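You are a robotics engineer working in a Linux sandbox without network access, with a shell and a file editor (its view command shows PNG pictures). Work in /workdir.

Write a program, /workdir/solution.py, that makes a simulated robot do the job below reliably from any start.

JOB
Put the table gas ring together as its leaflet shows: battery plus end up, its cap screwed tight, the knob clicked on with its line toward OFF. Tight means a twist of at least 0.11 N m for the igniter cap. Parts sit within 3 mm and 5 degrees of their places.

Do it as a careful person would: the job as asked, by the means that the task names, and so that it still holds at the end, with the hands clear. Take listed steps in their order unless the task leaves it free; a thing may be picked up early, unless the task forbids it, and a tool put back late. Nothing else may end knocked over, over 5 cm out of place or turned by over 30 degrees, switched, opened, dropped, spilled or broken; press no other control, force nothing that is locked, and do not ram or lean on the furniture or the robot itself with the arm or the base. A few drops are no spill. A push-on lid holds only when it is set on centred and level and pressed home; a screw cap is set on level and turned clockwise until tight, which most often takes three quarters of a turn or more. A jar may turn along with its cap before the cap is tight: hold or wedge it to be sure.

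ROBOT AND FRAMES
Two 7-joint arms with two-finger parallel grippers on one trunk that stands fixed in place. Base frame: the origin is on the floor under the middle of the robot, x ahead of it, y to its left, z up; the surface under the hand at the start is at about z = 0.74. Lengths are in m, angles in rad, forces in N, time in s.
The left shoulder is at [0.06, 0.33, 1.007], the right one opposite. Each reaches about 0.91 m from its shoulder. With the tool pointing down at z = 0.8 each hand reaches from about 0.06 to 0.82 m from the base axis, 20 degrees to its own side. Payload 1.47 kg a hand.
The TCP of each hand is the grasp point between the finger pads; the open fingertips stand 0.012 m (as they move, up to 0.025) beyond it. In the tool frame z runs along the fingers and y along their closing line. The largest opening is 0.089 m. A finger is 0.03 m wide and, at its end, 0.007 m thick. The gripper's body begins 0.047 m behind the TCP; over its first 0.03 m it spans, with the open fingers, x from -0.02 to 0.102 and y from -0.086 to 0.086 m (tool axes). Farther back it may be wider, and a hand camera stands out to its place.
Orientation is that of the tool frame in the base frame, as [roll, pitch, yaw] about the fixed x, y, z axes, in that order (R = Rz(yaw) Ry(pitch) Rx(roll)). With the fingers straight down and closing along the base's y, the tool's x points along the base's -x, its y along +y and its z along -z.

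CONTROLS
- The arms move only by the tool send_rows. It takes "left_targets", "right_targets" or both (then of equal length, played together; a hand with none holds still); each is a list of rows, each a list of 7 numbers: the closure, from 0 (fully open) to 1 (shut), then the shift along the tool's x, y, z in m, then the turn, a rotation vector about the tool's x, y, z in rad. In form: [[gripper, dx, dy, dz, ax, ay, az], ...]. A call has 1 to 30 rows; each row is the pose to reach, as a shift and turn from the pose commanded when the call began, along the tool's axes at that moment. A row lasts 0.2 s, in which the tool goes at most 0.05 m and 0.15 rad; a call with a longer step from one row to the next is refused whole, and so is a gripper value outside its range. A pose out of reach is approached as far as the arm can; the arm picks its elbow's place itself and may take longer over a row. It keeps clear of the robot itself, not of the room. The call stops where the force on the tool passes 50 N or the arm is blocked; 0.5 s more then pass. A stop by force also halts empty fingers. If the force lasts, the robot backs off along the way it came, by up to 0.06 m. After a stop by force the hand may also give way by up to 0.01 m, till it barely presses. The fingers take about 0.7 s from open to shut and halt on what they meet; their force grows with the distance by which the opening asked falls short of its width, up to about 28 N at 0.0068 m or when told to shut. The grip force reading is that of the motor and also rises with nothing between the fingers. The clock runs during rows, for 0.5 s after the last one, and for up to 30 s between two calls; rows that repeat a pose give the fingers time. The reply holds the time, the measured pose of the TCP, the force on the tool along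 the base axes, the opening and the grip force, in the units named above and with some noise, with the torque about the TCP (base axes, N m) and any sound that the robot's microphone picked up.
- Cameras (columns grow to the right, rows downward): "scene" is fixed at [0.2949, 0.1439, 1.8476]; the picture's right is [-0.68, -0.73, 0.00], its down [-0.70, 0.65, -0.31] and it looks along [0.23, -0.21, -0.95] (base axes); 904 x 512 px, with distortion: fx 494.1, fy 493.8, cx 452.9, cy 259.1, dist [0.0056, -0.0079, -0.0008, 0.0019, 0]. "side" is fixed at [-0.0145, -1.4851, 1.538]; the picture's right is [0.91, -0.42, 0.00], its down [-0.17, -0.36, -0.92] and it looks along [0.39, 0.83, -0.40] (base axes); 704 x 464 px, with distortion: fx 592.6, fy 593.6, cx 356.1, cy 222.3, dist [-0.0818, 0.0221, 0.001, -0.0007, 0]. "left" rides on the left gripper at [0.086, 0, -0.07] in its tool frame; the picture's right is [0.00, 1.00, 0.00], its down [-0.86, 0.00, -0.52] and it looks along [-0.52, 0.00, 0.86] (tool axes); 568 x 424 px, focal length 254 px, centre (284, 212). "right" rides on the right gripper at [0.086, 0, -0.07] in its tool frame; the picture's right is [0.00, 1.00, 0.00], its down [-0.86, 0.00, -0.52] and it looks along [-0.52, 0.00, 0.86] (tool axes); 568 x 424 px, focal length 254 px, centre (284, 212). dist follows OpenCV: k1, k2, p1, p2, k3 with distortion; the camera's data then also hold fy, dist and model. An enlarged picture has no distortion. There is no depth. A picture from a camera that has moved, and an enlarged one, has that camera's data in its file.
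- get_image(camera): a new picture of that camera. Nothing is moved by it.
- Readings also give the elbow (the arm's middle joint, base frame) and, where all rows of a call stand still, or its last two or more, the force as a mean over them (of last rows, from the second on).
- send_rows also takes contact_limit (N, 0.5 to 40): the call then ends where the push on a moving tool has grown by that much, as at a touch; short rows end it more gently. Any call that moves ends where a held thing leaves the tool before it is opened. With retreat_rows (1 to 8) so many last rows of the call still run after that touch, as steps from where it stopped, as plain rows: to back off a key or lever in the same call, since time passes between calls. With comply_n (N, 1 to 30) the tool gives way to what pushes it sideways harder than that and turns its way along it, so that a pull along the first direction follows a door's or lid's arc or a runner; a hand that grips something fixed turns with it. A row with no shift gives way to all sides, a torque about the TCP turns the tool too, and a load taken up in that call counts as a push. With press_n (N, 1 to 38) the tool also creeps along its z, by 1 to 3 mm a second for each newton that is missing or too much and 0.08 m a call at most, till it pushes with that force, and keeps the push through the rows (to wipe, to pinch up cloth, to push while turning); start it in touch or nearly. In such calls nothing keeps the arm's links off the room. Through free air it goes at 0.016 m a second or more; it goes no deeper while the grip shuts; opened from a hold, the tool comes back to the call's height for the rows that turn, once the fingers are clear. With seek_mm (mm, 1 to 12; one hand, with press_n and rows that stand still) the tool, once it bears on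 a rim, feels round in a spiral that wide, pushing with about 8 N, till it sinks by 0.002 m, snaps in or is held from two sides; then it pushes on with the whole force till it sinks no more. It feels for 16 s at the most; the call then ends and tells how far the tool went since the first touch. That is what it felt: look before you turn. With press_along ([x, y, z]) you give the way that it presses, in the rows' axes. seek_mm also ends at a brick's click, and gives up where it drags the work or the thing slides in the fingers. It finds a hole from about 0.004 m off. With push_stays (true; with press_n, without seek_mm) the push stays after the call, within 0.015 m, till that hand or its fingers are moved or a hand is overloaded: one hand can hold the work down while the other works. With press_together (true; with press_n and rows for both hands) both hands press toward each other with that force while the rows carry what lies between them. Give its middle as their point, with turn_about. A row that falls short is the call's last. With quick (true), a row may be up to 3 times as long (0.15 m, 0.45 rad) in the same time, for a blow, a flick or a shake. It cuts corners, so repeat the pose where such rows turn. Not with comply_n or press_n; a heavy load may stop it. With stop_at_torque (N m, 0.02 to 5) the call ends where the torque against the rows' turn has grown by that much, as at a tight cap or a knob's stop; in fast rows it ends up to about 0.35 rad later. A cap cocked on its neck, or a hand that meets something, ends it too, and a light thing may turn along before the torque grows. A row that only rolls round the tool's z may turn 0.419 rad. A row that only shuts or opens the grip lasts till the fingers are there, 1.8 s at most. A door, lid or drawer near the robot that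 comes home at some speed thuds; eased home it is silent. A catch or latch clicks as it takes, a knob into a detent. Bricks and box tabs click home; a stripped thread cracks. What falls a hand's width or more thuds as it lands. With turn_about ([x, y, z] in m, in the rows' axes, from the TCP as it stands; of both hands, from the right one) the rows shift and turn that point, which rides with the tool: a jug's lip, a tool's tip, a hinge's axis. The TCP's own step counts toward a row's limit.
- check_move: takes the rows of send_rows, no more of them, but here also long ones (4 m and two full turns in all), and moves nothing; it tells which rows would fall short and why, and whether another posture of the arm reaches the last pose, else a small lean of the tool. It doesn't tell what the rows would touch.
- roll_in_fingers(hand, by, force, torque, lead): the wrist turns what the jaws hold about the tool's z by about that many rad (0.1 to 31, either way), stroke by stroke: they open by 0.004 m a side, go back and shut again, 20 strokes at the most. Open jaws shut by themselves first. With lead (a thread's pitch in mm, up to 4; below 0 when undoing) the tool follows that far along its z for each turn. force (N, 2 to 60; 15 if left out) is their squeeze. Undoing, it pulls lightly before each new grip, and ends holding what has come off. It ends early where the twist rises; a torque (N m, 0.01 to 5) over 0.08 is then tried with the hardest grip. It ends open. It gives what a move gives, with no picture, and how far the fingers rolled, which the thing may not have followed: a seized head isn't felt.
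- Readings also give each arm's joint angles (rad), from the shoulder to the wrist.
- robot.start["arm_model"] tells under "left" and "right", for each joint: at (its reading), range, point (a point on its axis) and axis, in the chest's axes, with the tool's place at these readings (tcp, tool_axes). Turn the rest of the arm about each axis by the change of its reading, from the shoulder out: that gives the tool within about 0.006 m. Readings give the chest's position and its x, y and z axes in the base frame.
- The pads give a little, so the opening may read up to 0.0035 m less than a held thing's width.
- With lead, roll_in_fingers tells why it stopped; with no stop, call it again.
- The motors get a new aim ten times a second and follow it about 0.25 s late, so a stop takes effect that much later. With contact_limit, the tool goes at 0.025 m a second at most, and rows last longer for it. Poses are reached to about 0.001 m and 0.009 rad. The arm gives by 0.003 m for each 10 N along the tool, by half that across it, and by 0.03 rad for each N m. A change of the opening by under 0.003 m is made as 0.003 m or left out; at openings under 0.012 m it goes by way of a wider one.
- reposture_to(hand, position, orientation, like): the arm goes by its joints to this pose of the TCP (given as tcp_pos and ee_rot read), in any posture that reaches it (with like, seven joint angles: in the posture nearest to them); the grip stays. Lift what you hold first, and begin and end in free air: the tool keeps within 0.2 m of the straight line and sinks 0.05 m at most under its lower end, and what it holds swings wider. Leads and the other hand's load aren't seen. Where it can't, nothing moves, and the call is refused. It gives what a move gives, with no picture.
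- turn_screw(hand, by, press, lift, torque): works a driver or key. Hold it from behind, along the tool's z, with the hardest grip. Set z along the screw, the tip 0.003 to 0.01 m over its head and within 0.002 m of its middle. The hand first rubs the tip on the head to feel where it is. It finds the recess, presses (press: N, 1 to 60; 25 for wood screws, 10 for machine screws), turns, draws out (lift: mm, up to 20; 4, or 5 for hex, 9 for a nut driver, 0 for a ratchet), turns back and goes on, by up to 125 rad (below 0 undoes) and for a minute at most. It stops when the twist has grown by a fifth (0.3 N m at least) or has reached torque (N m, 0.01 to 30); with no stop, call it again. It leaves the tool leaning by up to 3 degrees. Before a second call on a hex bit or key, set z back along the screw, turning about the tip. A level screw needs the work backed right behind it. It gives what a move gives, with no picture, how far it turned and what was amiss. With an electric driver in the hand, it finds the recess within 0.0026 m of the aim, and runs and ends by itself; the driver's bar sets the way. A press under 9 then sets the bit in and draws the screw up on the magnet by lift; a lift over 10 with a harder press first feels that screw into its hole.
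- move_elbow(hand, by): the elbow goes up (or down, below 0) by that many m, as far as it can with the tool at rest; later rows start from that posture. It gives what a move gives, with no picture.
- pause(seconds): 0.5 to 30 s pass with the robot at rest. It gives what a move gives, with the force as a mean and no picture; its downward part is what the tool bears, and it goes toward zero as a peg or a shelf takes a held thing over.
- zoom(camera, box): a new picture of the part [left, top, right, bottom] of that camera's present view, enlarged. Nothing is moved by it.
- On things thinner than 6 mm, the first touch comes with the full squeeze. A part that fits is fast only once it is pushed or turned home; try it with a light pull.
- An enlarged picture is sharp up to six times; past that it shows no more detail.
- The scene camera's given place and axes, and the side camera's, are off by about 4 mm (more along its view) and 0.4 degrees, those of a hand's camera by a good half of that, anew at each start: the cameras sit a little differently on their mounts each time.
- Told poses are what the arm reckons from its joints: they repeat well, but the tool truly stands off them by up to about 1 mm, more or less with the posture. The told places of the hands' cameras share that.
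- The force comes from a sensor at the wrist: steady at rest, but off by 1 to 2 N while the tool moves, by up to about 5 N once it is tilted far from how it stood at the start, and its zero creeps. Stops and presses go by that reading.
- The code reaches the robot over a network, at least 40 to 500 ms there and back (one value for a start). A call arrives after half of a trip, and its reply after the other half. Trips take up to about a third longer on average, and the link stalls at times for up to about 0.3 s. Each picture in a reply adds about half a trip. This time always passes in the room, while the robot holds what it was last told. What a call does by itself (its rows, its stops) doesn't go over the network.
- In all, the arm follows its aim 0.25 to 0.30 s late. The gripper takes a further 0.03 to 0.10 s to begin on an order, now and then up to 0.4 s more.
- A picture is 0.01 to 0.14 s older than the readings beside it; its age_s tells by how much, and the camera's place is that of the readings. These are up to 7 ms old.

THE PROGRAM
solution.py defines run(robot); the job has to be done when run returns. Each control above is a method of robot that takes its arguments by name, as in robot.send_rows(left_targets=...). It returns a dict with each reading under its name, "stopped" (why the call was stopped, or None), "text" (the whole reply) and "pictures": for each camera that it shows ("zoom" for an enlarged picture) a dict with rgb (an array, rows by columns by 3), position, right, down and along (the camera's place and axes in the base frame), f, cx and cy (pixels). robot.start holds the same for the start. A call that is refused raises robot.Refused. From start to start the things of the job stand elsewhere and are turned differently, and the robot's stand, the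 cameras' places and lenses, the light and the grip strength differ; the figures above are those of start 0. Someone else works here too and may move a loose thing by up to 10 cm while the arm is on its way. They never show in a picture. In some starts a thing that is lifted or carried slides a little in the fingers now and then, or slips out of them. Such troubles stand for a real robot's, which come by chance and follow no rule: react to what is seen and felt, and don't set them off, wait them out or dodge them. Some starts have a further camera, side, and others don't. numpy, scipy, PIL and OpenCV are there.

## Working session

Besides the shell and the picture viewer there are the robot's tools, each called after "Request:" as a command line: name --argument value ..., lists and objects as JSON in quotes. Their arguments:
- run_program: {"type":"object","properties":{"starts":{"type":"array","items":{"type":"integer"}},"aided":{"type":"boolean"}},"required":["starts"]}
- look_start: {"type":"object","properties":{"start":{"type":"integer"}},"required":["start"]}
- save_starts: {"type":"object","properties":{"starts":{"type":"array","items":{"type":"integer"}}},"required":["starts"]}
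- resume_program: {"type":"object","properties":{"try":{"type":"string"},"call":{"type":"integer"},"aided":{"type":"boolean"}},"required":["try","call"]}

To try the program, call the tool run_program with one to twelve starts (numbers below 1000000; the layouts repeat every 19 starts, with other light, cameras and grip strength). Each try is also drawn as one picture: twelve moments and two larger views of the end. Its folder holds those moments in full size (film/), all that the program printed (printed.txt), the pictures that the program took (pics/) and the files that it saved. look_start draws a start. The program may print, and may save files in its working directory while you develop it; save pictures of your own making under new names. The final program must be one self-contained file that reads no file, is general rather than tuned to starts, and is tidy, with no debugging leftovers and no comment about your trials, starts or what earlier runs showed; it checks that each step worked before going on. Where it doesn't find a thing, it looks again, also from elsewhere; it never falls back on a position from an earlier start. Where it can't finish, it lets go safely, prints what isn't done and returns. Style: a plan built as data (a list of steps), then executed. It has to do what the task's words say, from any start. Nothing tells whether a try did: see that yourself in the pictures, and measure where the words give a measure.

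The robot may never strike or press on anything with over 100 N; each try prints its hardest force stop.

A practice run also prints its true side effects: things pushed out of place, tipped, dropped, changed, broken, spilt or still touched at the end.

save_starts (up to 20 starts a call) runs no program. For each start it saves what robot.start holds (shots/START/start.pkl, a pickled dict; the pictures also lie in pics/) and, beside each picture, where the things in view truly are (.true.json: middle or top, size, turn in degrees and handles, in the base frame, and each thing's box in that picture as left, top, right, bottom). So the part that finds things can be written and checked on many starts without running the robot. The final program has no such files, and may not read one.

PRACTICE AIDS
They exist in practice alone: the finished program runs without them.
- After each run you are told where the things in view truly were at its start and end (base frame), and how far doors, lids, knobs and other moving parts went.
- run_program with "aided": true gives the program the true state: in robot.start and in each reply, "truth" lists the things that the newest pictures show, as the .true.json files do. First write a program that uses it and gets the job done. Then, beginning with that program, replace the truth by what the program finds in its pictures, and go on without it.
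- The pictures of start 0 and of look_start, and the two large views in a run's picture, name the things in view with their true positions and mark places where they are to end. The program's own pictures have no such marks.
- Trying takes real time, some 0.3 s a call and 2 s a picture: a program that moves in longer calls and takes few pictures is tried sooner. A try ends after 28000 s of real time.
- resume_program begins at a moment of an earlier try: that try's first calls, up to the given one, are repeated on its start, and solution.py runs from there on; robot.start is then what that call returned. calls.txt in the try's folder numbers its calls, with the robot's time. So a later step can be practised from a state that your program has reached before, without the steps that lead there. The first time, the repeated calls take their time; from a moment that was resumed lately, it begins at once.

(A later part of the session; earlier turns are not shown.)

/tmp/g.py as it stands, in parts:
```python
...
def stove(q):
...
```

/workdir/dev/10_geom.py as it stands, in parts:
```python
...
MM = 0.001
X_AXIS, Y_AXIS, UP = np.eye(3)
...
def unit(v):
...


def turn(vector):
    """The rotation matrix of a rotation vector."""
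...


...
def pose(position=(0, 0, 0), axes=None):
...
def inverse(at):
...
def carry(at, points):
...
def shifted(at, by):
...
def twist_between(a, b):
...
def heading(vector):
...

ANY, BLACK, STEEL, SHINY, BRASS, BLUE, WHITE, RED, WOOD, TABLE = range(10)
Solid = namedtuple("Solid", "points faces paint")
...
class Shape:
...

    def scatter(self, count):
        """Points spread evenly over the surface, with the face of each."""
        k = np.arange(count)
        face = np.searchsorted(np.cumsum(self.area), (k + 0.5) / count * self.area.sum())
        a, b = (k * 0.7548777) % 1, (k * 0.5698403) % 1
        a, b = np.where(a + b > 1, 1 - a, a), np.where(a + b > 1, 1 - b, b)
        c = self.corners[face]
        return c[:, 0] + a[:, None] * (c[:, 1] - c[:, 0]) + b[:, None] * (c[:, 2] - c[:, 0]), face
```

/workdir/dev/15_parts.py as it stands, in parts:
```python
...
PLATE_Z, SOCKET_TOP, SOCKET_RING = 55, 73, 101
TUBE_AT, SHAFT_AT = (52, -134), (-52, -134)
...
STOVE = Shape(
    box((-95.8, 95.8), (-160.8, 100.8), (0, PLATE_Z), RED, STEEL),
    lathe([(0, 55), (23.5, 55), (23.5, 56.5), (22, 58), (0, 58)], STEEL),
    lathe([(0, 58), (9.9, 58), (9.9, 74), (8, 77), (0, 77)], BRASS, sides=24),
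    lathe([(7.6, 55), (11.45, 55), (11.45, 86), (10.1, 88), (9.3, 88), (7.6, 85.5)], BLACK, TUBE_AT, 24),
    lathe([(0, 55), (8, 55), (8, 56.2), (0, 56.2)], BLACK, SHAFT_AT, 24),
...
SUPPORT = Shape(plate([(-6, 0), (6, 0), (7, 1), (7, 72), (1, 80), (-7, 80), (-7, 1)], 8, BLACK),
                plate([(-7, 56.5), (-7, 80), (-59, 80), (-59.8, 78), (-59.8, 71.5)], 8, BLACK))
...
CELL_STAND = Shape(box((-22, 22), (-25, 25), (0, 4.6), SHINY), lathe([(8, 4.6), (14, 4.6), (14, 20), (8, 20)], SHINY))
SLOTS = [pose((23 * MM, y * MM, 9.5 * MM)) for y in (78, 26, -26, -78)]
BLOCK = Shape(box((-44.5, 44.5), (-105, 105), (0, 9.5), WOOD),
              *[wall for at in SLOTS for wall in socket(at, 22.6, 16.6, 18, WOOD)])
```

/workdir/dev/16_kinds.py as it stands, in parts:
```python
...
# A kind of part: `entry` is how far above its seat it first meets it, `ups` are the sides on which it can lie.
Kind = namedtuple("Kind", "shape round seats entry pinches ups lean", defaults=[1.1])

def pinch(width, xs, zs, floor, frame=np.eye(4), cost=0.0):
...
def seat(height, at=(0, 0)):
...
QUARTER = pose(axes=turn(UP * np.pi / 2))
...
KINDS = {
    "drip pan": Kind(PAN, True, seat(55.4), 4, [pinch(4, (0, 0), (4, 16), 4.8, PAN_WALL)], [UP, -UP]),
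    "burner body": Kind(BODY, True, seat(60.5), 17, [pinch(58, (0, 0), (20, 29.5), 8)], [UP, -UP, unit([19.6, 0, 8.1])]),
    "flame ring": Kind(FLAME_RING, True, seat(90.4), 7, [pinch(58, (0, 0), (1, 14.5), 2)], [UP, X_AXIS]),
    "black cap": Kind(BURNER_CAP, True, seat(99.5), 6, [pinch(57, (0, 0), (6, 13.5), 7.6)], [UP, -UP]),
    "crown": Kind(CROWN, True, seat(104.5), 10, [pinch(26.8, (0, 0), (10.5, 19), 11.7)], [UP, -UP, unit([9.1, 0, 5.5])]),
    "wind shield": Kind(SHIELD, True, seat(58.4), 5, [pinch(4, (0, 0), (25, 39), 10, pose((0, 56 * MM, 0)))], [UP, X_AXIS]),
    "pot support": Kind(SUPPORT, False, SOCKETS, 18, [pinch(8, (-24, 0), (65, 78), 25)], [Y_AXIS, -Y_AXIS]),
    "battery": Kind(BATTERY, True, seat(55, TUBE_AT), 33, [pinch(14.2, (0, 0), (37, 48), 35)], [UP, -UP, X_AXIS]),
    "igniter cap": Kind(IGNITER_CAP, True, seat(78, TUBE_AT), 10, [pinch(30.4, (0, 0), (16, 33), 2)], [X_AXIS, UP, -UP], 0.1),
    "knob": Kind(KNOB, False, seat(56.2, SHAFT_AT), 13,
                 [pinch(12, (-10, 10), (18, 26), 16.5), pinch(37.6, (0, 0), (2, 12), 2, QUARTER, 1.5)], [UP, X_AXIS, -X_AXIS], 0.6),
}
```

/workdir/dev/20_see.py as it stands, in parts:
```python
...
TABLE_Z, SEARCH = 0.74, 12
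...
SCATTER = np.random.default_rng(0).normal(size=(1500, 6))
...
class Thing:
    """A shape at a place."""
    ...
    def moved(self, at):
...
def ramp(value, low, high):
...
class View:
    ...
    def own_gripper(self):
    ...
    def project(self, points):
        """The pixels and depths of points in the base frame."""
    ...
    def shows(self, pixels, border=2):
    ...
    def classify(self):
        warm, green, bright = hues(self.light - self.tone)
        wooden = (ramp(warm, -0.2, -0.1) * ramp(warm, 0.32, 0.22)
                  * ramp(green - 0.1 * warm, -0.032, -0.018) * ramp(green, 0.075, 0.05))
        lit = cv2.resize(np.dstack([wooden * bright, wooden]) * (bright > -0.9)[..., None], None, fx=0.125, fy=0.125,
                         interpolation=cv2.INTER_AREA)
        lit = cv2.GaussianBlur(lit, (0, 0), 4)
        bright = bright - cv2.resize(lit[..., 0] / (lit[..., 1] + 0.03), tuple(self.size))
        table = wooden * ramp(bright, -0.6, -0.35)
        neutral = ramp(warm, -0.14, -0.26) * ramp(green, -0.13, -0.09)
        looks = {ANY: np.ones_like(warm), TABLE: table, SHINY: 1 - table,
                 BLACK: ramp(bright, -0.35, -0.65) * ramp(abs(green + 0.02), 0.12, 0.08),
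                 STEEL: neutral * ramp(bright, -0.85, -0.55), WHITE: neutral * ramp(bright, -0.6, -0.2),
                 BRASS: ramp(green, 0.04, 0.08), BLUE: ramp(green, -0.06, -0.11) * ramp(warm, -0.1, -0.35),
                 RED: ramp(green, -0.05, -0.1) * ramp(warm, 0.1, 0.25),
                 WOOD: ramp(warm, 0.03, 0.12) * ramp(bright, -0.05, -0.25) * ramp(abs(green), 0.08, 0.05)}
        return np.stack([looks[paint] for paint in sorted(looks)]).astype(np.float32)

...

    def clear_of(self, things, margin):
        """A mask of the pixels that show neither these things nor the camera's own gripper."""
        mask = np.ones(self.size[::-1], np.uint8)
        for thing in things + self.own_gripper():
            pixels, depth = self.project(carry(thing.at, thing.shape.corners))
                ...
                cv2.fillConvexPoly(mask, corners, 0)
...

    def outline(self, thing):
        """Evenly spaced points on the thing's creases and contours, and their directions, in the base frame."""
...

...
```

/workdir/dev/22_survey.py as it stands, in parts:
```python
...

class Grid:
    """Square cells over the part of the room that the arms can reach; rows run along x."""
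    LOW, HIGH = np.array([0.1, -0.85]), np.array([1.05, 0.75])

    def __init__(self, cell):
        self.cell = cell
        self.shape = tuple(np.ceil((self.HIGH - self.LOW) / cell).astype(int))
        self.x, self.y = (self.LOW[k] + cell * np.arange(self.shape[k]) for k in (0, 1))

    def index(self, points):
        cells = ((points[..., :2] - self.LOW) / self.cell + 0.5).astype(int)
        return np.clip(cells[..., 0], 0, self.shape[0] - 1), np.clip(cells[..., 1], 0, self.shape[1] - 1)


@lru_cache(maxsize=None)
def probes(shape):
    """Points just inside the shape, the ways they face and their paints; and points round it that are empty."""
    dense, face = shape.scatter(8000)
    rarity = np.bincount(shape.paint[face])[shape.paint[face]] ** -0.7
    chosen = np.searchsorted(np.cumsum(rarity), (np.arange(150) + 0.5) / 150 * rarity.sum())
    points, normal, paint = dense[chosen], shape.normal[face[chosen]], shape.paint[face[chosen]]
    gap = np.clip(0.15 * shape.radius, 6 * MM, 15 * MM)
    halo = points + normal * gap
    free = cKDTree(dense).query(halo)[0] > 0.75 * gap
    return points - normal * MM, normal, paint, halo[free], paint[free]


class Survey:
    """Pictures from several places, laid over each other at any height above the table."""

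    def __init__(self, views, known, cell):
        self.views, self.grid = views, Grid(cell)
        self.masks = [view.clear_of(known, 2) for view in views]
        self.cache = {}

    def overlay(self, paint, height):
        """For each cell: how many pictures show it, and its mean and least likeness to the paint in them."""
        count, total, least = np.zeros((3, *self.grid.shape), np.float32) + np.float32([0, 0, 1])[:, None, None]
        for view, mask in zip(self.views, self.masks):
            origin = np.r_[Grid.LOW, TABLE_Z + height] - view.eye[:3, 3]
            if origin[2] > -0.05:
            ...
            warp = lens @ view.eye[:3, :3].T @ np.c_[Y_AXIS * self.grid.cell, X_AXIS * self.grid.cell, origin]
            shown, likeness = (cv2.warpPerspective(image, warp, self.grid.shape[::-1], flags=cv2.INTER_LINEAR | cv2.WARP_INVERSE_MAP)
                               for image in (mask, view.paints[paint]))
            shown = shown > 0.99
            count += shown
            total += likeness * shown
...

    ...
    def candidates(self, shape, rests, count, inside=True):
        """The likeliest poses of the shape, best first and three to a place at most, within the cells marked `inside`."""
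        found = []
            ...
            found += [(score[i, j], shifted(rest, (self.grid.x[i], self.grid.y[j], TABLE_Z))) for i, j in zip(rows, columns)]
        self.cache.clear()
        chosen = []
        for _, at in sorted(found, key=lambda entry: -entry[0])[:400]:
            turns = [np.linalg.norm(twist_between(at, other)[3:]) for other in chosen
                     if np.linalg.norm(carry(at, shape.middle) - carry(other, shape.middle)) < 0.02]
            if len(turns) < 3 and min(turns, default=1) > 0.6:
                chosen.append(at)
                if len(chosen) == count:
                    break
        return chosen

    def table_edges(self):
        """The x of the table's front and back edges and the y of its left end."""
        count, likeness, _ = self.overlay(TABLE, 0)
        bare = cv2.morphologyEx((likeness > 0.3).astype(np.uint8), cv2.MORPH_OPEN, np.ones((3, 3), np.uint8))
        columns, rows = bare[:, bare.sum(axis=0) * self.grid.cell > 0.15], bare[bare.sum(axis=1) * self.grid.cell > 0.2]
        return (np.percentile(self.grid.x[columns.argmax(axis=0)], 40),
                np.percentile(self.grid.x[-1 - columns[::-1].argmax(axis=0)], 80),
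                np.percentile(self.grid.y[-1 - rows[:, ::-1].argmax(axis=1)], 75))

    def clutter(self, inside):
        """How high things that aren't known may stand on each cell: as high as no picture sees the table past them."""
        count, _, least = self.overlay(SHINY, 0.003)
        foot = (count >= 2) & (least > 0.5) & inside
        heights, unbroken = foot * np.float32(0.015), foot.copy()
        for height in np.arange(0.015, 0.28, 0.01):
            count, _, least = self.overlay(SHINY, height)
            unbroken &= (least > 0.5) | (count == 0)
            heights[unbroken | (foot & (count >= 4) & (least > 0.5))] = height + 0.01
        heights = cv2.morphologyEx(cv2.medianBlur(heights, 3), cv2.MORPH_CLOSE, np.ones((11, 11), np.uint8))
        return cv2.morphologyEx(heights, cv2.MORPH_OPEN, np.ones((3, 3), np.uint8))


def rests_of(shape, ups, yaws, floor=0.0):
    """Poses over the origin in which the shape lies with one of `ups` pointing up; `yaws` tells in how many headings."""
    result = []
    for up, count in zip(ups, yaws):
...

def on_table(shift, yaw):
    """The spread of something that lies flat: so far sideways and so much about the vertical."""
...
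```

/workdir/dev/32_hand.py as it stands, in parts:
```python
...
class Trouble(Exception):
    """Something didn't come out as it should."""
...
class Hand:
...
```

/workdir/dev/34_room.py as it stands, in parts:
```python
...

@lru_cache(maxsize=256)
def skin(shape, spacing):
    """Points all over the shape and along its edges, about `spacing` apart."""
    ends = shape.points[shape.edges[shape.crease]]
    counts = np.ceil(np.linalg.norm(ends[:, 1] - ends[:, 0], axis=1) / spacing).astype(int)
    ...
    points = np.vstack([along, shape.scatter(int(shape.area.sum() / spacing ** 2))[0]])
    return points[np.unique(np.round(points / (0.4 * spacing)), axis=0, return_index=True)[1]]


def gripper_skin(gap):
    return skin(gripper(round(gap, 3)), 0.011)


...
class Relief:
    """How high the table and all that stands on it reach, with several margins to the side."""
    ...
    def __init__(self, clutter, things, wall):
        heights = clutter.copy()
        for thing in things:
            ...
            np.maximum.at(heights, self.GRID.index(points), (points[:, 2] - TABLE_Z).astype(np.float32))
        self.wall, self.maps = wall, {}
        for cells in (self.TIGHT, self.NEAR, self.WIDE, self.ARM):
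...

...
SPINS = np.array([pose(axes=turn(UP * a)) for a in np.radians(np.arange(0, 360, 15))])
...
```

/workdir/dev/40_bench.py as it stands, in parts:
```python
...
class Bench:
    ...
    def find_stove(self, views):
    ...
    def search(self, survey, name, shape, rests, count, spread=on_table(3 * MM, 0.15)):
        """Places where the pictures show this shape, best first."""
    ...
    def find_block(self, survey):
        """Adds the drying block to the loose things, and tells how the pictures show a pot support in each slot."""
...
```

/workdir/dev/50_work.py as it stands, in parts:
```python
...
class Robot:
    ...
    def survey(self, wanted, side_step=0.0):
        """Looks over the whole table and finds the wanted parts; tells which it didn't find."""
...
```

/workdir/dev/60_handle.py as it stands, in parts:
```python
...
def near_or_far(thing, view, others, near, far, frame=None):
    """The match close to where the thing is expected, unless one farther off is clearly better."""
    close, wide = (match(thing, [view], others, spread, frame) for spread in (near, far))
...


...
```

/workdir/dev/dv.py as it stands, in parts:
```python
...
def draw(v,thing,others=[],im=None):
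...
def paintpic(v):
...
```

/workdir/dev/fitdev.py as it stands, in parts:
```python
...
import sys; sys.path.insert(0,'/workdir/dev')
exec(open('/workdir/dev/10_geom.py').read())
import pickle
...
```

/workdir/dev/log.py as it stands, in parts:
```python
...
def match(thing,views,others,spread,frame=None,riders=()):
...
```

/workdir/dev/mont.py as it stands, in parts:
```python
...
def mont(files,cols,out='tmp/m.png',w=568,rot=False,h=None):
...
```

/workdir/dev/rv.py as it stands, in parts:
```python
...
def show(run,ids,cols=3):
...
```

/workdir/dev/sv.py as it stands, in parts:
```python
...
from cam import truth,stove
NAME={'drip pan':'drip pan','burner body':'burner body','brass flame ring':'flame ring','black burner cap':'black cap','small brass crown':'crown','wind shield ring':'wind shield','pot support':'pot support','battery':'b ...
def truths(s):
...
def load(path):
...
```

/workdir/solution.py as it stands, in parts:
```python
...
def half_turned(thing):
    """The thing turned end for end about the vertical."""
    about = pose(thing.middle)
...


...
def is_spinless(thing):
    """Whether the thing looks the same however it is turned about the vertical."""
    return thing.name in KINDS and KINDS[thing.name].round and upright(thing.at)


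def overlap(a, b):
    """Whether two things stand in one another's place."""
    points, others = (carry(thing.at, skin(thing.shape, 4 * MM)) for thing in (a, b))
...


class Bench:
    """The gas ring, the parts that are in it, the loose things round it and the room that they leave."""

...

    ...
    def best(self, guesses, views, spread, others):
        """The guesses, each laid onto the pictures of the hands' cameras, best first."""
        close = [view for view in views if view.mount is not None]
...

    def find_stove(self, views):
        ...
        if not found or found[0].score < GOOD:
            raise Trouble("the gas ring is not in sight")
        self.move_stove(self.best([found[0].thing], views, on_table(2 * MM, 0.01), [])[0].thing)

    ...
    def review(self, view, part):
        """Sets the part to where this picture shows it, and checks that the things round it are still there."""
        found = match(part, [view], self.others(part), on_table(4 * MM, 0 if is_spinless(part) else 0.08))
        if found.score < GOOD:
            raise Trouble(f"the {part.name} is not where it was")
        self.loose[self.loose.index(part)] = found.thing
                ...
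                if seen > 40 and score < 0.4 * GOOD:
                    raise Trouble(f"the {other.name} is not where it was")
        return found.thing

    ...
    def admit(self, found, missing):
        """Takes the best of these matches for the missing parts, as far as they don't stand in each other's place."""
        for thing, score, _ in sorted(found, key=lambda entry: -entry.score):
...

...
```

View /workdir/tmp/m.png

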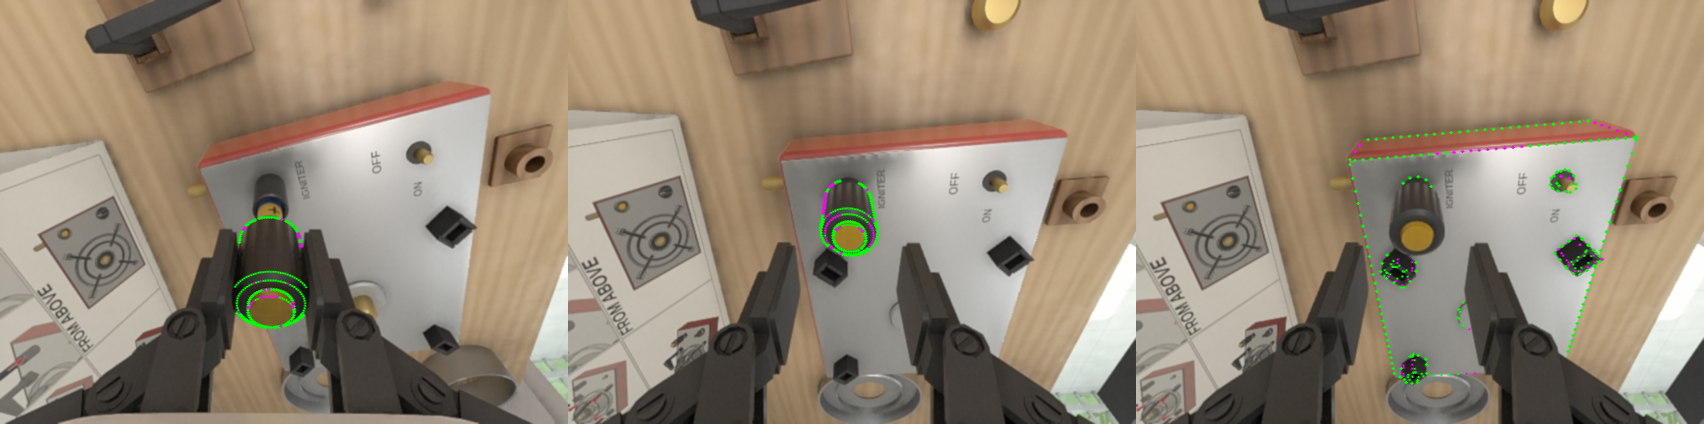

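```bash
cd /workdir
cat > tmp/a.py <<'E'
exec(open('dev/sv.py').read())
R,views=load('runs/011_start0/survey.pkl'); B=R.bench
B.find_stove(views); close=views[:-1]; S=Survey(close,B.things,3*MM)
T=Thing(BLOCK,pose([.726,-.263,.74],turn(UP*np.radians(-3))),'block')
for f in B.search(S,'block',BLOCK,rests_of(BLOCK,[UP],[36]),8): print(round(f.score,2),f.thing.middle,np.degrees(heading(f.thing.at[:3,0])).round())
print('true',T.middle,np.degrees(heading(T.at[:3,0])), match(T,close,B.things,on_table(3*MM,.1)).score)
print([round(f.score,2) for f in B.find_block(S)])
mont([paintpic(v) for v in close[4:]]+[draw(v,T,B.things) for v in close[4:]],4,w=400)
E
python3 tmp/a.py
```

```text
0.14 [ 0.722 -0.263  0.754] 179.0
0.14 [ 0.71  -0.263  0.754] -3.0
0.13 [ 0.724 -0.287  0.754] -3.0
0.13 [ 0.707 -0.262  0.754] -5.0
0.12 [ 0.724 -0.287  0.754] 177.0
0.12 [ 0.724 -0.289  0.754] -3.0
0.11 [ 0.724 -0.288  0.754] 177.0
0.1 [ 0.728 -0.209  0.754] 177.0
0.09 [ 0.74  -0.266  0.754] -171.0
0.08 [ 0.712 -0.262  0.754] 170.0
0.08 [ 0.721 -0.208  0.754] -13.0
0.08 [ 0.733 -0.21   0.754] -161.0
0.06 [ 0.745 -0.267  0.754] 25.0
0.06 [ 0.732 -0.216  0.754] 25.0
0.06 [ 0.719 -0.19   0.754] -150.0
0.06 [ 0.72  -0.192  0.754] 33.0
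true [ 0.726 -0.263  0.754] -3.0000000000000004 0.24432566719828816
[0.32, 0.19, 0.16, 0.12]
```

View /workdir/tmp/m.png

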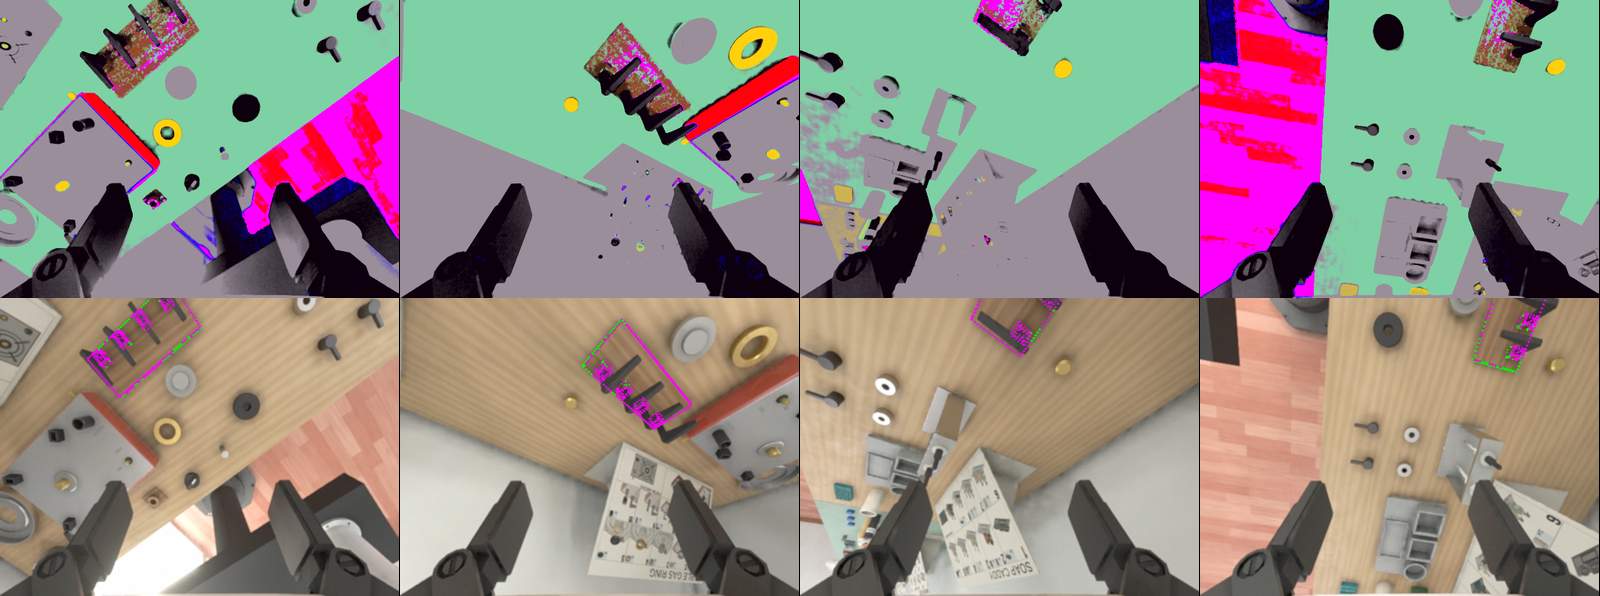

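```bash
cd /workdir; for r in 011_start0 014_start4 014_start2; do grep -A7 "'press_n': 37" runs/$r/log.txt | cut -c1-170; done; grep -h -A3 seek_mm runs/010_start*/log.txt | cut -c1-330 | head -24
```

```text
[96]   #50 send l [581.1 -93.8 837.4] F [-16.9  15.6  36.4] g 12.0 {'press_n': 37}  heard: snap
[96]      lacking -2.1
[98]   #51 send l [581.1 -93.8 837.3] F [-15.   13.6  30.9] g 12.0 {'contact_limit': 4} 
[98]         off [ 0.   0.  -4.1  0.   0.   0. ]
[100]   #52 send l [580.8 -93.8 837.3] F [ 0.3 -0.4 -0.2] g 20.8  
[100]         off [-0.3  0.  -4.1  0.4 -0.3 -0. ]
[102]   #53 send l [580.3 -94.3 865.7] F [ 0.5 -0.2 -0.8] g 20.8  
[102]         off [ -0.8  -0.5 -25.7   0.    0.    0. ]
[222]   #99 send r [477.2 -94.3 838.8] F [-15.3  -7.7  35.4] g 11.9 {'press_n': 37}  heard: snap
[222]      lacking -1.1
[224]   #100 send r [477.2 -94.4 838.8] F [-12.8  -6.2  29.5] g 11.9 {'contact_limit': 4} 
[224]         off [ 0.  -0.1 -4.   0.1 -0.   0. ]
[226]   #101 send r [477.1 -94.5 838.7] F [-0.4 -0.1  0.4] g 20.6  
[226]         off [-0.1 -0.2 -4.1  0.1 -0.  -0.1]
[227]   #102 send r [476.8 -95.2 874.1] F [-0.3  0.   0.3] g 20.6  
[227]         off [ -0.4  -0.9 -18.7   0.1  -0.1  -0.1]
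[248]   #103 send r [529.1 -94.3 838.1] F [-18.8  -7.   36.5] g 12.0 {'press_n': 37} 
[248]      lacking -1.1
[250]   #104 send r [529.1 -94.4 838. ] F [-12.7  -5.2  28.8] g 12.0 {'contact_limit': 4} 
[250]         off [ 0.  -0.1 -4.1 -0.1  0.   0. ]
[252]   #105 send r [528.7 -94.2 838. ] F [-0.2  0.5  0.4] g 20.8  
[252]         off [-0.4  0.1 -4.1 -0.2 -0.5 -0.1]
[254]   #106 send r [529.3 -94.7 872.4] F [-0.4  0.5  0.2] g 20.8  
[254]         off [  0.2  -0.4 -19.7  -0.1   0.1  -0.1]
[224]   #126 send r [626.   44.4 884.5] F [-2.3  0.2  7.5] g 26.8 {'press_n': 8, 'seek_mm': 3} 
[224]      TEXT ['time: 224.2', "right joints allow a turn about the tool's z of: [2.443, -4.712]", 'the right tool went since the first touch: [0.0009, 0.003, -0.0025]']
[224]      lacking -4.0
[226]   #127 send r [625.8  44.1 884.3] F [-0.2  0.2  0.2] g 35.5  
--
[325]   #178 send r [696.2 108.9 883.6] F [-0.2  0.5  0.1] g 7.9 {'press_n': 8, 'seek_mm': 3} stopped in row 3 (right hand): it sank and bears again, or is held from two sides
[325]      TEXT ['time: 325.1', "right joints allow a turn about the tool's z of: [3.316, -3.142]", 'the right tool went since the first touch: [0.0028, 0.0065, -0.0199]', 'stopped in row 3 (right hand): it sank and bears again, or is held from two sides; the commanded pose is now the measured one']
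[325]      lacking -6.7
[326]   #179 send r [696.2 108.8 883.5] F [-0.2  0.3 -0.1] g 17.5  
--
[302]   #168 send r [641.2  98.4 894.9] F [-0.4  2.1  6.4] g 8.1 {'press_n': 8, 'seek_mm': 3} 
[302]      TEXT ['time: 301.8', "right joints allow a turn about the tool's z of: [3.491, -3.142]", 'the right tool went since the first touch: [0.003, 0.0008, -0.001]']
[302]      lacking 25.4
[302]      lacking 25.4
```

```bash
cd /workdir; cp -r dev /tmp/dev_ctx3; python3 - <<'E'
def sub(f,*pairs):
    s=open(f).read()
    for a,b in zip(pairs[::2],pairs[1::2]):
        assert a in s,(f,a); s=s.replace(a,b)
    open(f,'w').write(s)
def between(f,a,b,new):
    s=open(f).read(); i=s.index(a); j=s.index(b,i) if b else len(s); open(f,'w').write(s[:i]+new+s[j:])
open('dev/ed.py','w').write('''def sub(f,*pairs):
    s=open(f).read()
    for a,b in zip(pairs[::2],pairs[1::2]):
        assert a in s,(f,a); s=s.replace(a,b)
    open(f,'w').write(s)
def between(f,a,b,new):
    s=open(f).read(); i=s.index(a); j=s.index(b,i) if b else len(s); open(f,'w').write(s[:i]+new+s[j:])
''')
sub('dev/10_geom.py',"WOOD, TABLE = range(10)","WOOD, TABLE, EDGE = range(11)",
'''    def scatter(self, count):''','''    def along_creases(self, spacing):
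        """Points along the sharp edges, at most `spacing` apart."""
        ends = self.points[self.edges[self.crease]]
        counts = np.ceil(np.linalg.norm(ends[:, 1] - ends[:, 0], axis=1) / spacing).astype(int)
        return np.concatenate([np.linspace(a, b, n + 1) for (a, b), n in zip(ends, counts)])

    def scatter(self, count):''')
between('dev/34_room.py',"    ends = shape.points[shape.edges[shape.crease]]","    return points[np.unique",'''    points = np.vstack([shape.along_creases(spacing), shape.scatter(int(shape.area.sum() / spacing ** 2))[0]])
''')
sub('dev/20_see.py','''        looks = {ANY: np.ones_like(warm), TABLE: table, SHINY: 1 - table,
''','''        contrast = np.linalg.norm(cv2.morphologyEx(self.light, cv2.MORPH_GRADIENT, np.ones((4, 4), np.uint8)), axis=2)
        looks = {ANY: np.ones_like(warm), TABLE: table, SHINY: 1 - table, EDGE: ramp(contrast, 0.1, 0.35),
''')
between('dev/20_see.py',"    def clear_of(","    def outline(",'''    def cover(self, things, see_over):
        """For each pixel: up to what height these things and the camera's own gripper hide what it might show."""
        heights, things = np.full(self.size[::-1], -1, np.float32), things + self.own_gripper()
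        if things:
            faces = np.vstack([carry(thing.at, thing.shape.corners) for thing in things])
            low = np.concatenate([[see_over and thing.name is not None] * len(thing.shape.faces) for thing in things])
            tops = np.where(low, faces[..., 2].max(axis=1) - TABLE_Z, 1)
            pixels, depth = self.project(faces)
            for face in np.argsort(tops):
                if depth[face].min() > 0.02:
                    cv2.fillConvexPoly(heights, pixels[face].round().astype(np.int32), tops[face])
        return cv2.dilate(heights, np.ones((5, 5), np.uint8))

''')
between('dev/22_survey.py',"class Grid:","@lru_cache",'''class Grid:
    """Square cells, by default over the part of the room that the arms can reach; rows run along x."""

    def __init__(self, cell, low=(0.1, -0.85), high=(1.05, 0.75)):
        self.cell, self.low = cell, np.array(low)
        self.shape = tuple(np.ceil((high - self.low) / cell).astype(int))
        self.x, self.y = (self.low[k] + cell * np.arange(self.shape[k]) for k in (0, 1))

    def index(self, points):
        cells = ((points[..., :2] - self.low) / self.cell + 0.5).astype(int)
        return np.clip(cells[..., 0], 0, self.shape[0] - 1), np.clip(cells[..., 1], 0, self.shape[1] - 1)

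    def heights(self, things):
        """How far these things reach above the table on each cell."""
        heights = np.zeros(self.shape, np.float32)
        for thing in things:
            points = carry(thing.at, skin(thing.shape, 2 * MM))
            np.maximum.at(heights, self.index(points), (points[:, 2] - TABLE_Z).astype(np.float32))
        return heights


@lru_cache(maxsize=256)
def skin(shape, spacing):
    """Points all over the shape and along its edges, about `spacing` apart."""
    points = np.vstack([shape.along_creases(spacing), shape.scatter(int(shape.area.sum() / spacing ** 2))[0]])
    return points[np.unique(np.round(points / (0.4 * spacing)), axis=0, return_index=True)[1]]


''')
between('dev/34_room.py',"@lru_cache(maxsize=256)","def gripper_skin","")
between('dev/34_room.py',"        heights = clutter.copy()","        self.wall, self.maps","        heights = np.maximum(clutter, self.GRID.heights(things))\n")
sub('dev/22_survey.py','''    def __init__(self, views, known, cell):
        self.views, self.grid = views, Grid(cell)
        self.masks = [view.clear_of(known, 2) for view in views]
''','''    def __init__(self, views, known, grid, see_over=False):
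        self.views, self.known, self.grid = views, known, grid
        self.covers = [view.cover(known, see_over) for view in views]
''',"for view, mask in zip(self.views, self.masks):","for view, cover in zip(self.views, self.covers):","np.r_[Grid.LOW,","np.r_[self.grid.low,",
'''            shown, likeness = (cv2.warpPerspective(image, warp, self.grid.shape[::-1], flags=cv2.INTER_LINEAR | cv2.WARP_INVERSE_MAP)
                               for image in (mask, view.paints[paint]))
            shown = shown > 0.99
''','''            hidden, likeness = (cv2.warpPerspective(image, warp, self.grid.shape[::-1], borderValue=1, flags=mode | cv2.WARP_INVERSE_MAP)
                                for image, mode in ((cover, cv2.INTER_NEAREST), (view.paints[paint], cv2.INTER_LINEAR)))
            shown = hidden < height
''')
between('dev/22_survey.py',"        self.cache.clear()","    def table_edges",'''        self.cache.clear()
        return distinct(shape, found, count)

    def landings(self, shape, attitudes, count):
        """The likeliest poses of a shape that has come down on the known things in about one of these attitudes."""
        body, _, body_paint, halo, halo_paint = probes(shape)
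        creases = shape.along_creases(MM)
        creases = creases[np.linspace(0, len(creases) - 1, 70).astype(int)]
        groups = [(body[::2], body_paint[::2], 1), (halo[::3], halo_paint[::3], -1), (creases, EDGE, 1.5), (halo[1::3], EDGE, -1)]
        points = np.vstack([group[0] for group in groups]) - shape.middle
        gains = np.concatenate([[gain / len(spots)] * len(spots) for spots, _, gain in groups]).astype(np.float32)
        paints, layer = np.unique(np.concatenate([np.broadcast_to(paint, len(spots)) for spots, paint, _ in groups]),
                                  return_inverse=True)
        cell, (rows, columns) = self.grid.cell, self.grid.shape
        pad, levels = int((shape.radius + 0.015) / cell) + 1, int(0.2 / cell)
        volume = np.array([[self.overlay(paint, level * cell)[1] for level in range(levels)] for paint in paints])
        volume = np.pad(volume, ((0, 0), (pad, 2 * pad), (0, 0), (0, 0)))
        ground = cv2.erode(self.grid.heights(self.known), np.ones((2, 2), np.uint8)).ravel()
        cells = np.arange(rows * columns, dtype=np.int32).reshape(rows, columns)[pad:-pad, pad:-pad].ravel()

        def landed(axes):
            turned = points @ axes.T
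            i, j, k = np.round(turned / cell).astype(np.int32).T
            solid = (i * columns + j)[gains > 0]
            lift = (ground[cells + solid[:, None]] - turned[gains > 0, 2:].astype(np.float32)).max(axis=0)
            offsets = ((layer * volume.shape[1] + pad + k) * rows + i) * columns + j
            score = gains @ volume.take(offsets[:, None] + cells + np.round(lift / cell).astype(np.int32) * rows * columns, mode="clip")
            best = score.argmax()
            middle = self.grid.x[cells[best] // columns], self.grid.y[cells[best] % columns], TABLE_Z + lift[best]
            return score[best], pose(middle - axes @ shape.middle, axes)

        found = [landed(axes) for axes in attitudes]
        found += [landed(turn(0.1 * nudge[:3]) @ at[:3, :3]) for at in distinct(shape, found, count) for nudge in SCATTER[:30]]
        return distinct(shape, found, count)

''')
sub('dev/22_survey.py',"class Survey:",'''def distinct(shape, scored_poses, count):
    """The best poses that differ from each other, three to a place at most."""
    chosen = []
    for _, at in sorted(scored_poses, key=lambda entry: -entry[0])[:400]:
        turns = [np.linalg.norm(twist_between(at, other)[3:]) for other in chosen
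                 if np.linalg.norm(carry(at, shape.middle) - carry(other, shape.middle)) < 0.02]
        if len(turns) < 3 and min(turns, default=1) > 0.6:
            chosen.append(at)
            if len(chosen) == count:
                break
    return chosen


class Survey:''',"best first and three to a place at most, within","best first, within",
"def on_table(",'''def attitudes_of(kind):
    """Turns of a part that come near any in which it may lie."""
    if not kind.round:
        return Rotation.random(1200, random_state=0).as_matrix()
    return [turn(tilt * np.array([np.cos(2.4 * k), np.sin(2.4 * k), 0])) for k, tilt in enumerate(np.linspace(0, np.pi, 600))]


def on_table(''')
sub('dev/16_kinds.py','''[pinch(8, (-24, 0), (65, 78), 25)], [Y_AXIS, -Y_AXIS]),''','''
                        [pinch(8, (-24, 0), (65, 78), 25), pinch(66.8, (-3, 3), (69, 75), 40, shifted(QUARTER, -26.4 * MM * X_AXIS), 2)],
                        [Y_AXIS, -Y_AXIS]),''',"SOCKETS, 18, \n","SOCKETS, 18,\n","[X_AXIS, UP, -UP], 0.1)","[X_AXIS, UP, -UP])","seat(56.2, SHAFT_AT), 13,","seat(59, SHAFT_AT), 10,","seat(55, TUBE_AT), 33","seat(55.8, TUBE_AT), 33",
"[UP, X_AXIS, -X_AXIS], 0.6)","[UP, X_AXIS, -X_AXIS, unit([0, 1, 0.9]), unit([0, -1, 0.9]), -UP])",'ups lean", defaults=[1.1])','ups")')
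E
cat > dev/40_bench.py <<'E'


# ---------------------------------------------------------------- what is on the table

GOOD = 0.33  # the least share of a thing's edges that the pictures have to show
FREELY = np.array([3 * MM, 3 * MM, 3 * MM, 0.06, 0.06, 0.06])
IN_SLOT = pose(axes=turn(-0.045 * Y_AXIS))  # a pot support leans toward its arm


def half_turned(thing):
    """The thing turned end for end about the vertical."""
    about = pose(thing.middle)
    return thing.moved(about @ SPINS[12] @ inverse(about) @ thing.at)


def is_spinless(thing):
    """Whether the thing looks the same however it is turned about the vertical."""
    return thing.name in KINDS and KINDS[thing.name].round and abs(thing.at[2, 2]) > 0.995


def overlap(a, b):
    """Whether two things stand in one another's place."""
    points, others = (carry(thing.at, skin(thing.shape, 4 * MM)) for thing in (a, b))
    return np.mean(cKDTree(others).query(points, distance_upper_bound=4 * MM)[0] < 1) > 0.15


def lies_at(part, at):
    """Whether the part has this pose, as nearly as a seat holds it."""
    angle = np.linalg.norm(twist_between(part.at, at)[3:])
    if KINDS[part.name].round:
        angle = np.arccos(np.clip(part.at[:3, 2] @ at[:3, 2], -1, 1))
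    return np.linalg.norm(part.at[:3, 3] - at[:3, 3]) < 2.8 * MM and angle < 0.08


def near_or_far(thing, views, others, near, far, frame=None):
    """The match close to where the thing is expected, unless one farther off is clearly better."""
    close, wide = (match(thing, views, others, spread, frame) for spread in (near, far))
    if wide.score < 1.15 * close.score + 0.02:
        return close
    return match(wide.thing, views, others, far / 3, frame)


class Bench:
    """The gas ring, the parts that are in it, the loose things round it and the room that they leave."""

    def __init__(self, views):
        self.front, self.back, self.wall = Survey(views, [], Grid(6 * MM)).table_edges()
        self.stove, self.loose, self.fitted = None, [], []
        self.find_stove(views)
        self.map_clutter(views)

    @property
    def things(self):
        return [self.stove] + self.fitted + self.loose

    def others(self, thing):
        return [other for other in self.things if other is not thing]

    def relief(self, without=None, plus=()):
        return Relief(self.clutter, self.others(without) + list(plus), self.wall)

    def on_top(self, grid, margin):
        return ((grid.x > self.front + margin) & (grid.x < self.back - margin))[:, None] & (grid.y < self.wall - margin)

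    def free_seats(self, name):
        return [at for at in (self.stove.at @ seat for seat in KINDS[name].seats)
                if not any(part.name == name and np.linalg.norm(part.at[:3, 3] - at[:3, 3]) < 0.02 for part in self.fitted)]

    def missing(self):
        """The names of the parts that are neither in their seats nor known to lie about."""
        return [name for name in KINDS
                for _ in range(len(self.free_seats(name)) - sum(thing.name == name for thing in self.loose))]

    def best(self, guesses, views, spread):
        """The guesses, each laid onto the pictures of the hands' cameras, best first."""
        close, others = [view for view in views if view.mount is not None], self.things if self.stove else []
        return sorted((match(guess, close, [other for other in others if other.shape is not STOVE or guess.shape is not STOVE], spread)
                       for guess in guesses), key=lambda found: -found.score)

    def find_stove(self, views):
        survey = Survey(views, [], Grid(6 * MM))
        guesses = [Thing(STOVE, at, "gas ring") for at in
                   survey.candidates(STOVE, rests_of(STOVE, [UP], [48]), 4, self.on_top(survey.grid, 0.05))]
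        guesses += [half_turned(guess) for guess in guesses] + [self.stove] * bool(self.stove)
        found = self.best(guesses, views, on_table(6 * MM, 0.06))
        if not found or found[0].score < GOOD:
            raise Trouble("the gas ring is not in sight")
        self.move_stove(self.best([found[0].thing], views, on_table(2 * MM, 0.01))[0].thing.at)

    def move_stove(self, at):
        """Sets the gas ring, with all that is in it, level on the table under this pose of it."""
        top = carry(at, (0, 0, PLATE_Z * MM))
        at = pose((*top[:2], TABLE_Z), turn(UP * heading(at[:3, 0])))
        self.fitted = [part.moved(at @ inverse(self.stove.at) @ part.at) for part in self.fitted]
        self.stove = Thing(STOVE, at, "gas ring")

    def register(self, view, in_front=()):
        """Corrects the camera's place by the gas ring in its picture; tells whether that shows."""
        spread = [2 * MM] * 3 + [0.004] * 3 if view.mount is not None else [6 * MM] * 3 + [0.007] * 3
        found = match(self.stove, [view], self.loose + list(in_front), spread, view.eye, self.fitted)
        if found.score < 0.75 * GOOD or found.seen < 25:
            return False
        view.eye = self.stove.at @ inverse(found.thing.at) @ view.eye
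        return True

    def review(self, view, part):
        """Sets the part to where this picture shows it, and checks that the things round it are still there."""
        found = match(part, [view], self.others(part), on_table(4 * MM, 0 if is_spinless(part) else 0.08))
        if found.score < GOOD:
            raise Trouble(f"the {part.name} is not where it was")
        self.loose[self.loose.index(part)] = found.thing
        for other in self.loose:
            if other.name in KINDS and other is not found.thing and np.linalg.norm(other.middle - part.middle) < 0.2:
                _, score, seen = match(other, [view], self.others(other), on_table(3 * MM, 0.05))
                if seen > 40 and score < 0.4 * GOOD:
                    raise Trouble(f"the {other.name} is not where it was")
        return found.thing

    def map_clutter(self, views):
        for view in views:
            if view.mount is None:
                self.register(view)
        survey = Survey(views, self.things, Grid(4 * MM))
        known = cv2.dilate(survey.grid.heights(self.things), np.ones((9, 9), np.uint8)) > 0
        heights = survey.clutter(self.on_top(survey.grid, 0.015) & ~known)
        self.clutter = cv2.resize(heights, Relief.GRID.shape[::-1], interpolation=cv2.INTER_NEAREST)
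        self.clutter[np.ix_(Relief.GRID.x < 0.15, abs(Relief.GRID.y) < 0.42)] = 0.28  # the robot's own trunk

    def search(self, survey, name, shape, rests, count):
        """Places on the table where the pictures show this shape in one of these rests, best first."""
        guesses = [Thing(shape, at, name) for at in survey.candidates(shape, rests, count, self.on_top(survey.grid, 0))]
        guesses += [half_turned(guess) for guess in guesses if not is_spinless(guess)]
        return self.best(guesses, survey.views, on_table(3 * MM, 0.15))

    def search_sides(self, survey, name, ups):
        """Places where the pictures show this part lying on the table with one of these sides up."""
        kind, found = KINDS[name], []
        for up in ups:
            yaws = 1 if kind.round and abs(up[2]) == 1 else 12 if kind.shape.radius < 0.04 else 36
            found += self.search(survey, name, kind.shape, rests_of(kind.shape, [up], [yaws]), 4 if yaws == 1 else 12)
        return found

    def search_slots(self, survey):
        """Places where the pictures show a pot support standing in the drying block."""
        rests = [pose(axes=turn(UP * yaw)) @ pose(SLOTS[0][2, 3] * UP) @ IN_SLOT for yaw in np.radians(np.arange(0, 360, 10))]
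        return self.search(survey, "pot support", SUPPORT, rests, 12)

    def search_fallen(self, views, name, spot):
        """Poses near the spot in which the pictures show this part lying on anything, in any way."""
        kind = KINDS[name]
        half = 0.17 + kind.shape.radius
        survey = Survey(views, self.things, Grid(4 * MM, spot[:2] - half, spot[:2] + half), see_over=True)
        guesses = [Thing(kind.shape, at, name) for at in survey.landings(kind.shape, attitudes_of(kind), 8)]
        guesses += [Thing(kind.shape, at, name) for at in self.free_seats(name) if np.linalg.norm(at[:2, 3] - spot[:2]) < half]
        found = self.best(guesses, views, FREELY * (1, 1, 1, 2, 2, 2))
        return self.best([entry.thing for entry in found[:4]], views, FREELY / 2)

    def admit(self, found):
        """Takes the best of these matches for the missing parts, as far as they don't stand in each other's place."""
        for thing, score, _ in sorted(found, key=lambda entry: -entry.score):
            parts = [other for other in self.loose if other.name in KINDS]
            if thing.name in self.missing() and score > GOOD and not any(overlap(thing, other) for other in parts):
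                seated = any(lies_at(thing, at) for at in self.free_seats(thing.name))
                (self.fitted if seated else self.loose).append(thing)

    def find_block(self, views, earlier):
        """Adds the drying block to the loose things: under the pot supports that stand in it, or where it was."""
        standing = [thing for thing in self.loose if thing.name == "pot support"
                    and thing.at[2, 2] > 0.98 and thing.at[2, 3] < TABLE_Z + 0.02]
        if not standing:
            self.loose += [found.thing for found in self.best(earlier, views, on_table(2 * MM, 0.02)) if found.score > 0.3 * GOOD]
            return
        feet = np.array([thing.at[:3, 3] for thing in standing])
        axes = turn(UP * heading(sum(thing.at[:3, 0] for thing in standing)))
        guesses = [Thing(BLOCK, pose(feet[0] - axes @ slot[:3, 3], axes), "block") for slot in SLOTS]
        filled = [np.sum(cKDTree(carry(block.at, [slot[:3, 3] for slot in SLOTS])).query(feet)[0] < 0.015) for block in guesses]
        guesses = [block for block, count in zip(guesses, filled) if count == max(filled)]
        self.loose.append(self.best(guesses, views, on_table(MM, 0.02))[0].thing)

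    def take_stock(self, views, mishaps):
        """Finds the gas ring, the holders and the parts anew; `mishaps` tells which may have fallen, and about where."""
        close, earlier, self.loose = [view for view in views if view.mount is not None], self.loose, []
        self.find_stove(views)
        survey = Survey(close, self.things, Grid(3 * MM))
        found = self.best([thing for thing in earlier if thing.name in KINDS], close, on_table(2 * MM, 0.03))
        for name in dict.fromkeys(self.missing()):
            found += self.search_slots(survey) if name == "pot support" else self.search_sides(survey, name, KINDS[name].ups[:1])
        self.admit([entry for entry in found if entry.thing.name not in mishaps or entry.score > 1.5 * GOOD])
        self.find_block(close, [thing for thing in earlier if thing.name == "block"])
        for name in dict.fromkeys([*mishaps, *self.missing()]):
            spots = [mishaps[name]] if name in mishaps else [thing.middle for thing in earlier if thing.name == name][:1]
            doubtful = [thing for thing in self.loose if thing.name == name and name != "pot support"]
            self.loose = [thing for thing in self.loose if thing not in doubtful]
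            if name in self.missing():
                self.admit([entry for entry in found if entry.thing.name == name]
                           + self.search_sides(Survey(close, self.things, Grid(3 * MM)), name, KINDS[name].ups)
                           + [entry for spot in spots for entry in self.search_fallen(close, name, spot)])
        stands = self.search(Survey(close, self.things, Grid(3 * MM)), "cell stand", CELL_STAND, rests_of(CELL_STAND, [UP], [12]), 12)
        self.loose += [stand.thing for stand in stands[:1] if stand.score > 0.8 * GOOD]
        self.map_clutter(views)
E
cat > tmp/a.py <<'E'
exec(open('dev/sv.py').read())
for run in sys.argv[1:]:
    s=int(run.split('start')[1]); R,views=load(f'runs/{run}/survey.pkl'); B=R.bench; t=time.time(); B.take_stock(views,{})
    T=truths(s); out=[]
    for th in B.loose:
        c=[x for x in T if x.name==th.name]; e=min([np.linalg.norm(x.middle-th.middle) for x in c],default=-.001)*1000
        sc=match(th,views[:-1],B.others(th),on_table(MM,.01)).score
        out.append(f'{th.name[:5]} {e:.0f}/{sc:.2f}')
    print(run,round(time.time()-t),'missing',B.missing(),'; '.join(out))
E
python3 tmp/a.py 011_start0 008_start2 008_start11 008_start13 008_start16 008_start4
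```

```text
011_start0 20 missing [] flame 1/0.79; knob 1/0.71; ignit 1/0.71; black 1/0.70; drip  1/0.66; crown 1/0.64; pot s 2/0.60; pot s 2/0.51; burne 1/0.61; pot s 2/0.47; pot s 1/0.45; batte 0/0.56; wind  1/0.54; block -1/0.35; cell  1/0.65
008_start2 19 missing [] flame 1/0.79; black 1/0.80; knob 0/0.73; crown 1/0.73; ignit 1/0.71; drip  1/0.69; burne 1/0.68; batte 0/0.68; pot s 1/0.51; pot s 1/0.60; pot s 1/0.57; pot s 1/0.42; wind  1/0.55; block -1/0.39; cell  1/0.71
008_start11 18 missing [] flame 1/0.74; ignit 3/0.69; black 1/0.65; crown 2/0.64; knob 0/0.63; drip  4/0.62; batte 2/0.58; pot s 2/0.45; burne 2/0.52; wind  2/0.51; pot s 2/0.41; pot s 1/0.31; pot s 2/0.35; block 3/0.28; cell  2/0.59
008_start13 18 missing [] black 1/0.74; knob 1/0.68; drip  1/0.65; pot s 1/0.45; pot s 1/0.41; ignit 2/0.60; flame 1/0.58; crown 2/0.57; pot s 1/0.38; pot s 2/0.45; burne 1/0.55; wind  2/0.52; batte 2/0.49; block 1/0.32; cell  1/0.52
008_start16 18 missing [] crown 1/0.75; flame 2/0.74; knob 1/0.68; pot s 2/0.55; black 1/0.61; ignit 1/0.60; pot s 3/0.53; burne 2/0.54; drip  4/0.53; pot s 2/0.47; pot s 3/0.50; batte 1/0.45; wind  1/0.44; block -1/0.41; cell  1/0.54
008_start4 19 missing [] flame 2/0.86; black 2/0.75; knob 1/0.71; ignit 1/0.69; drip  1/0.66; pot s 2/0.59; burne 1/0.62; crown 2/0.66; pot s 2/0.54; pot s 3/0.52; pot s 3/0.56; wind  1/0.54; batte 1/0.51; block 3/0.36; cell  -1/0.56
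```

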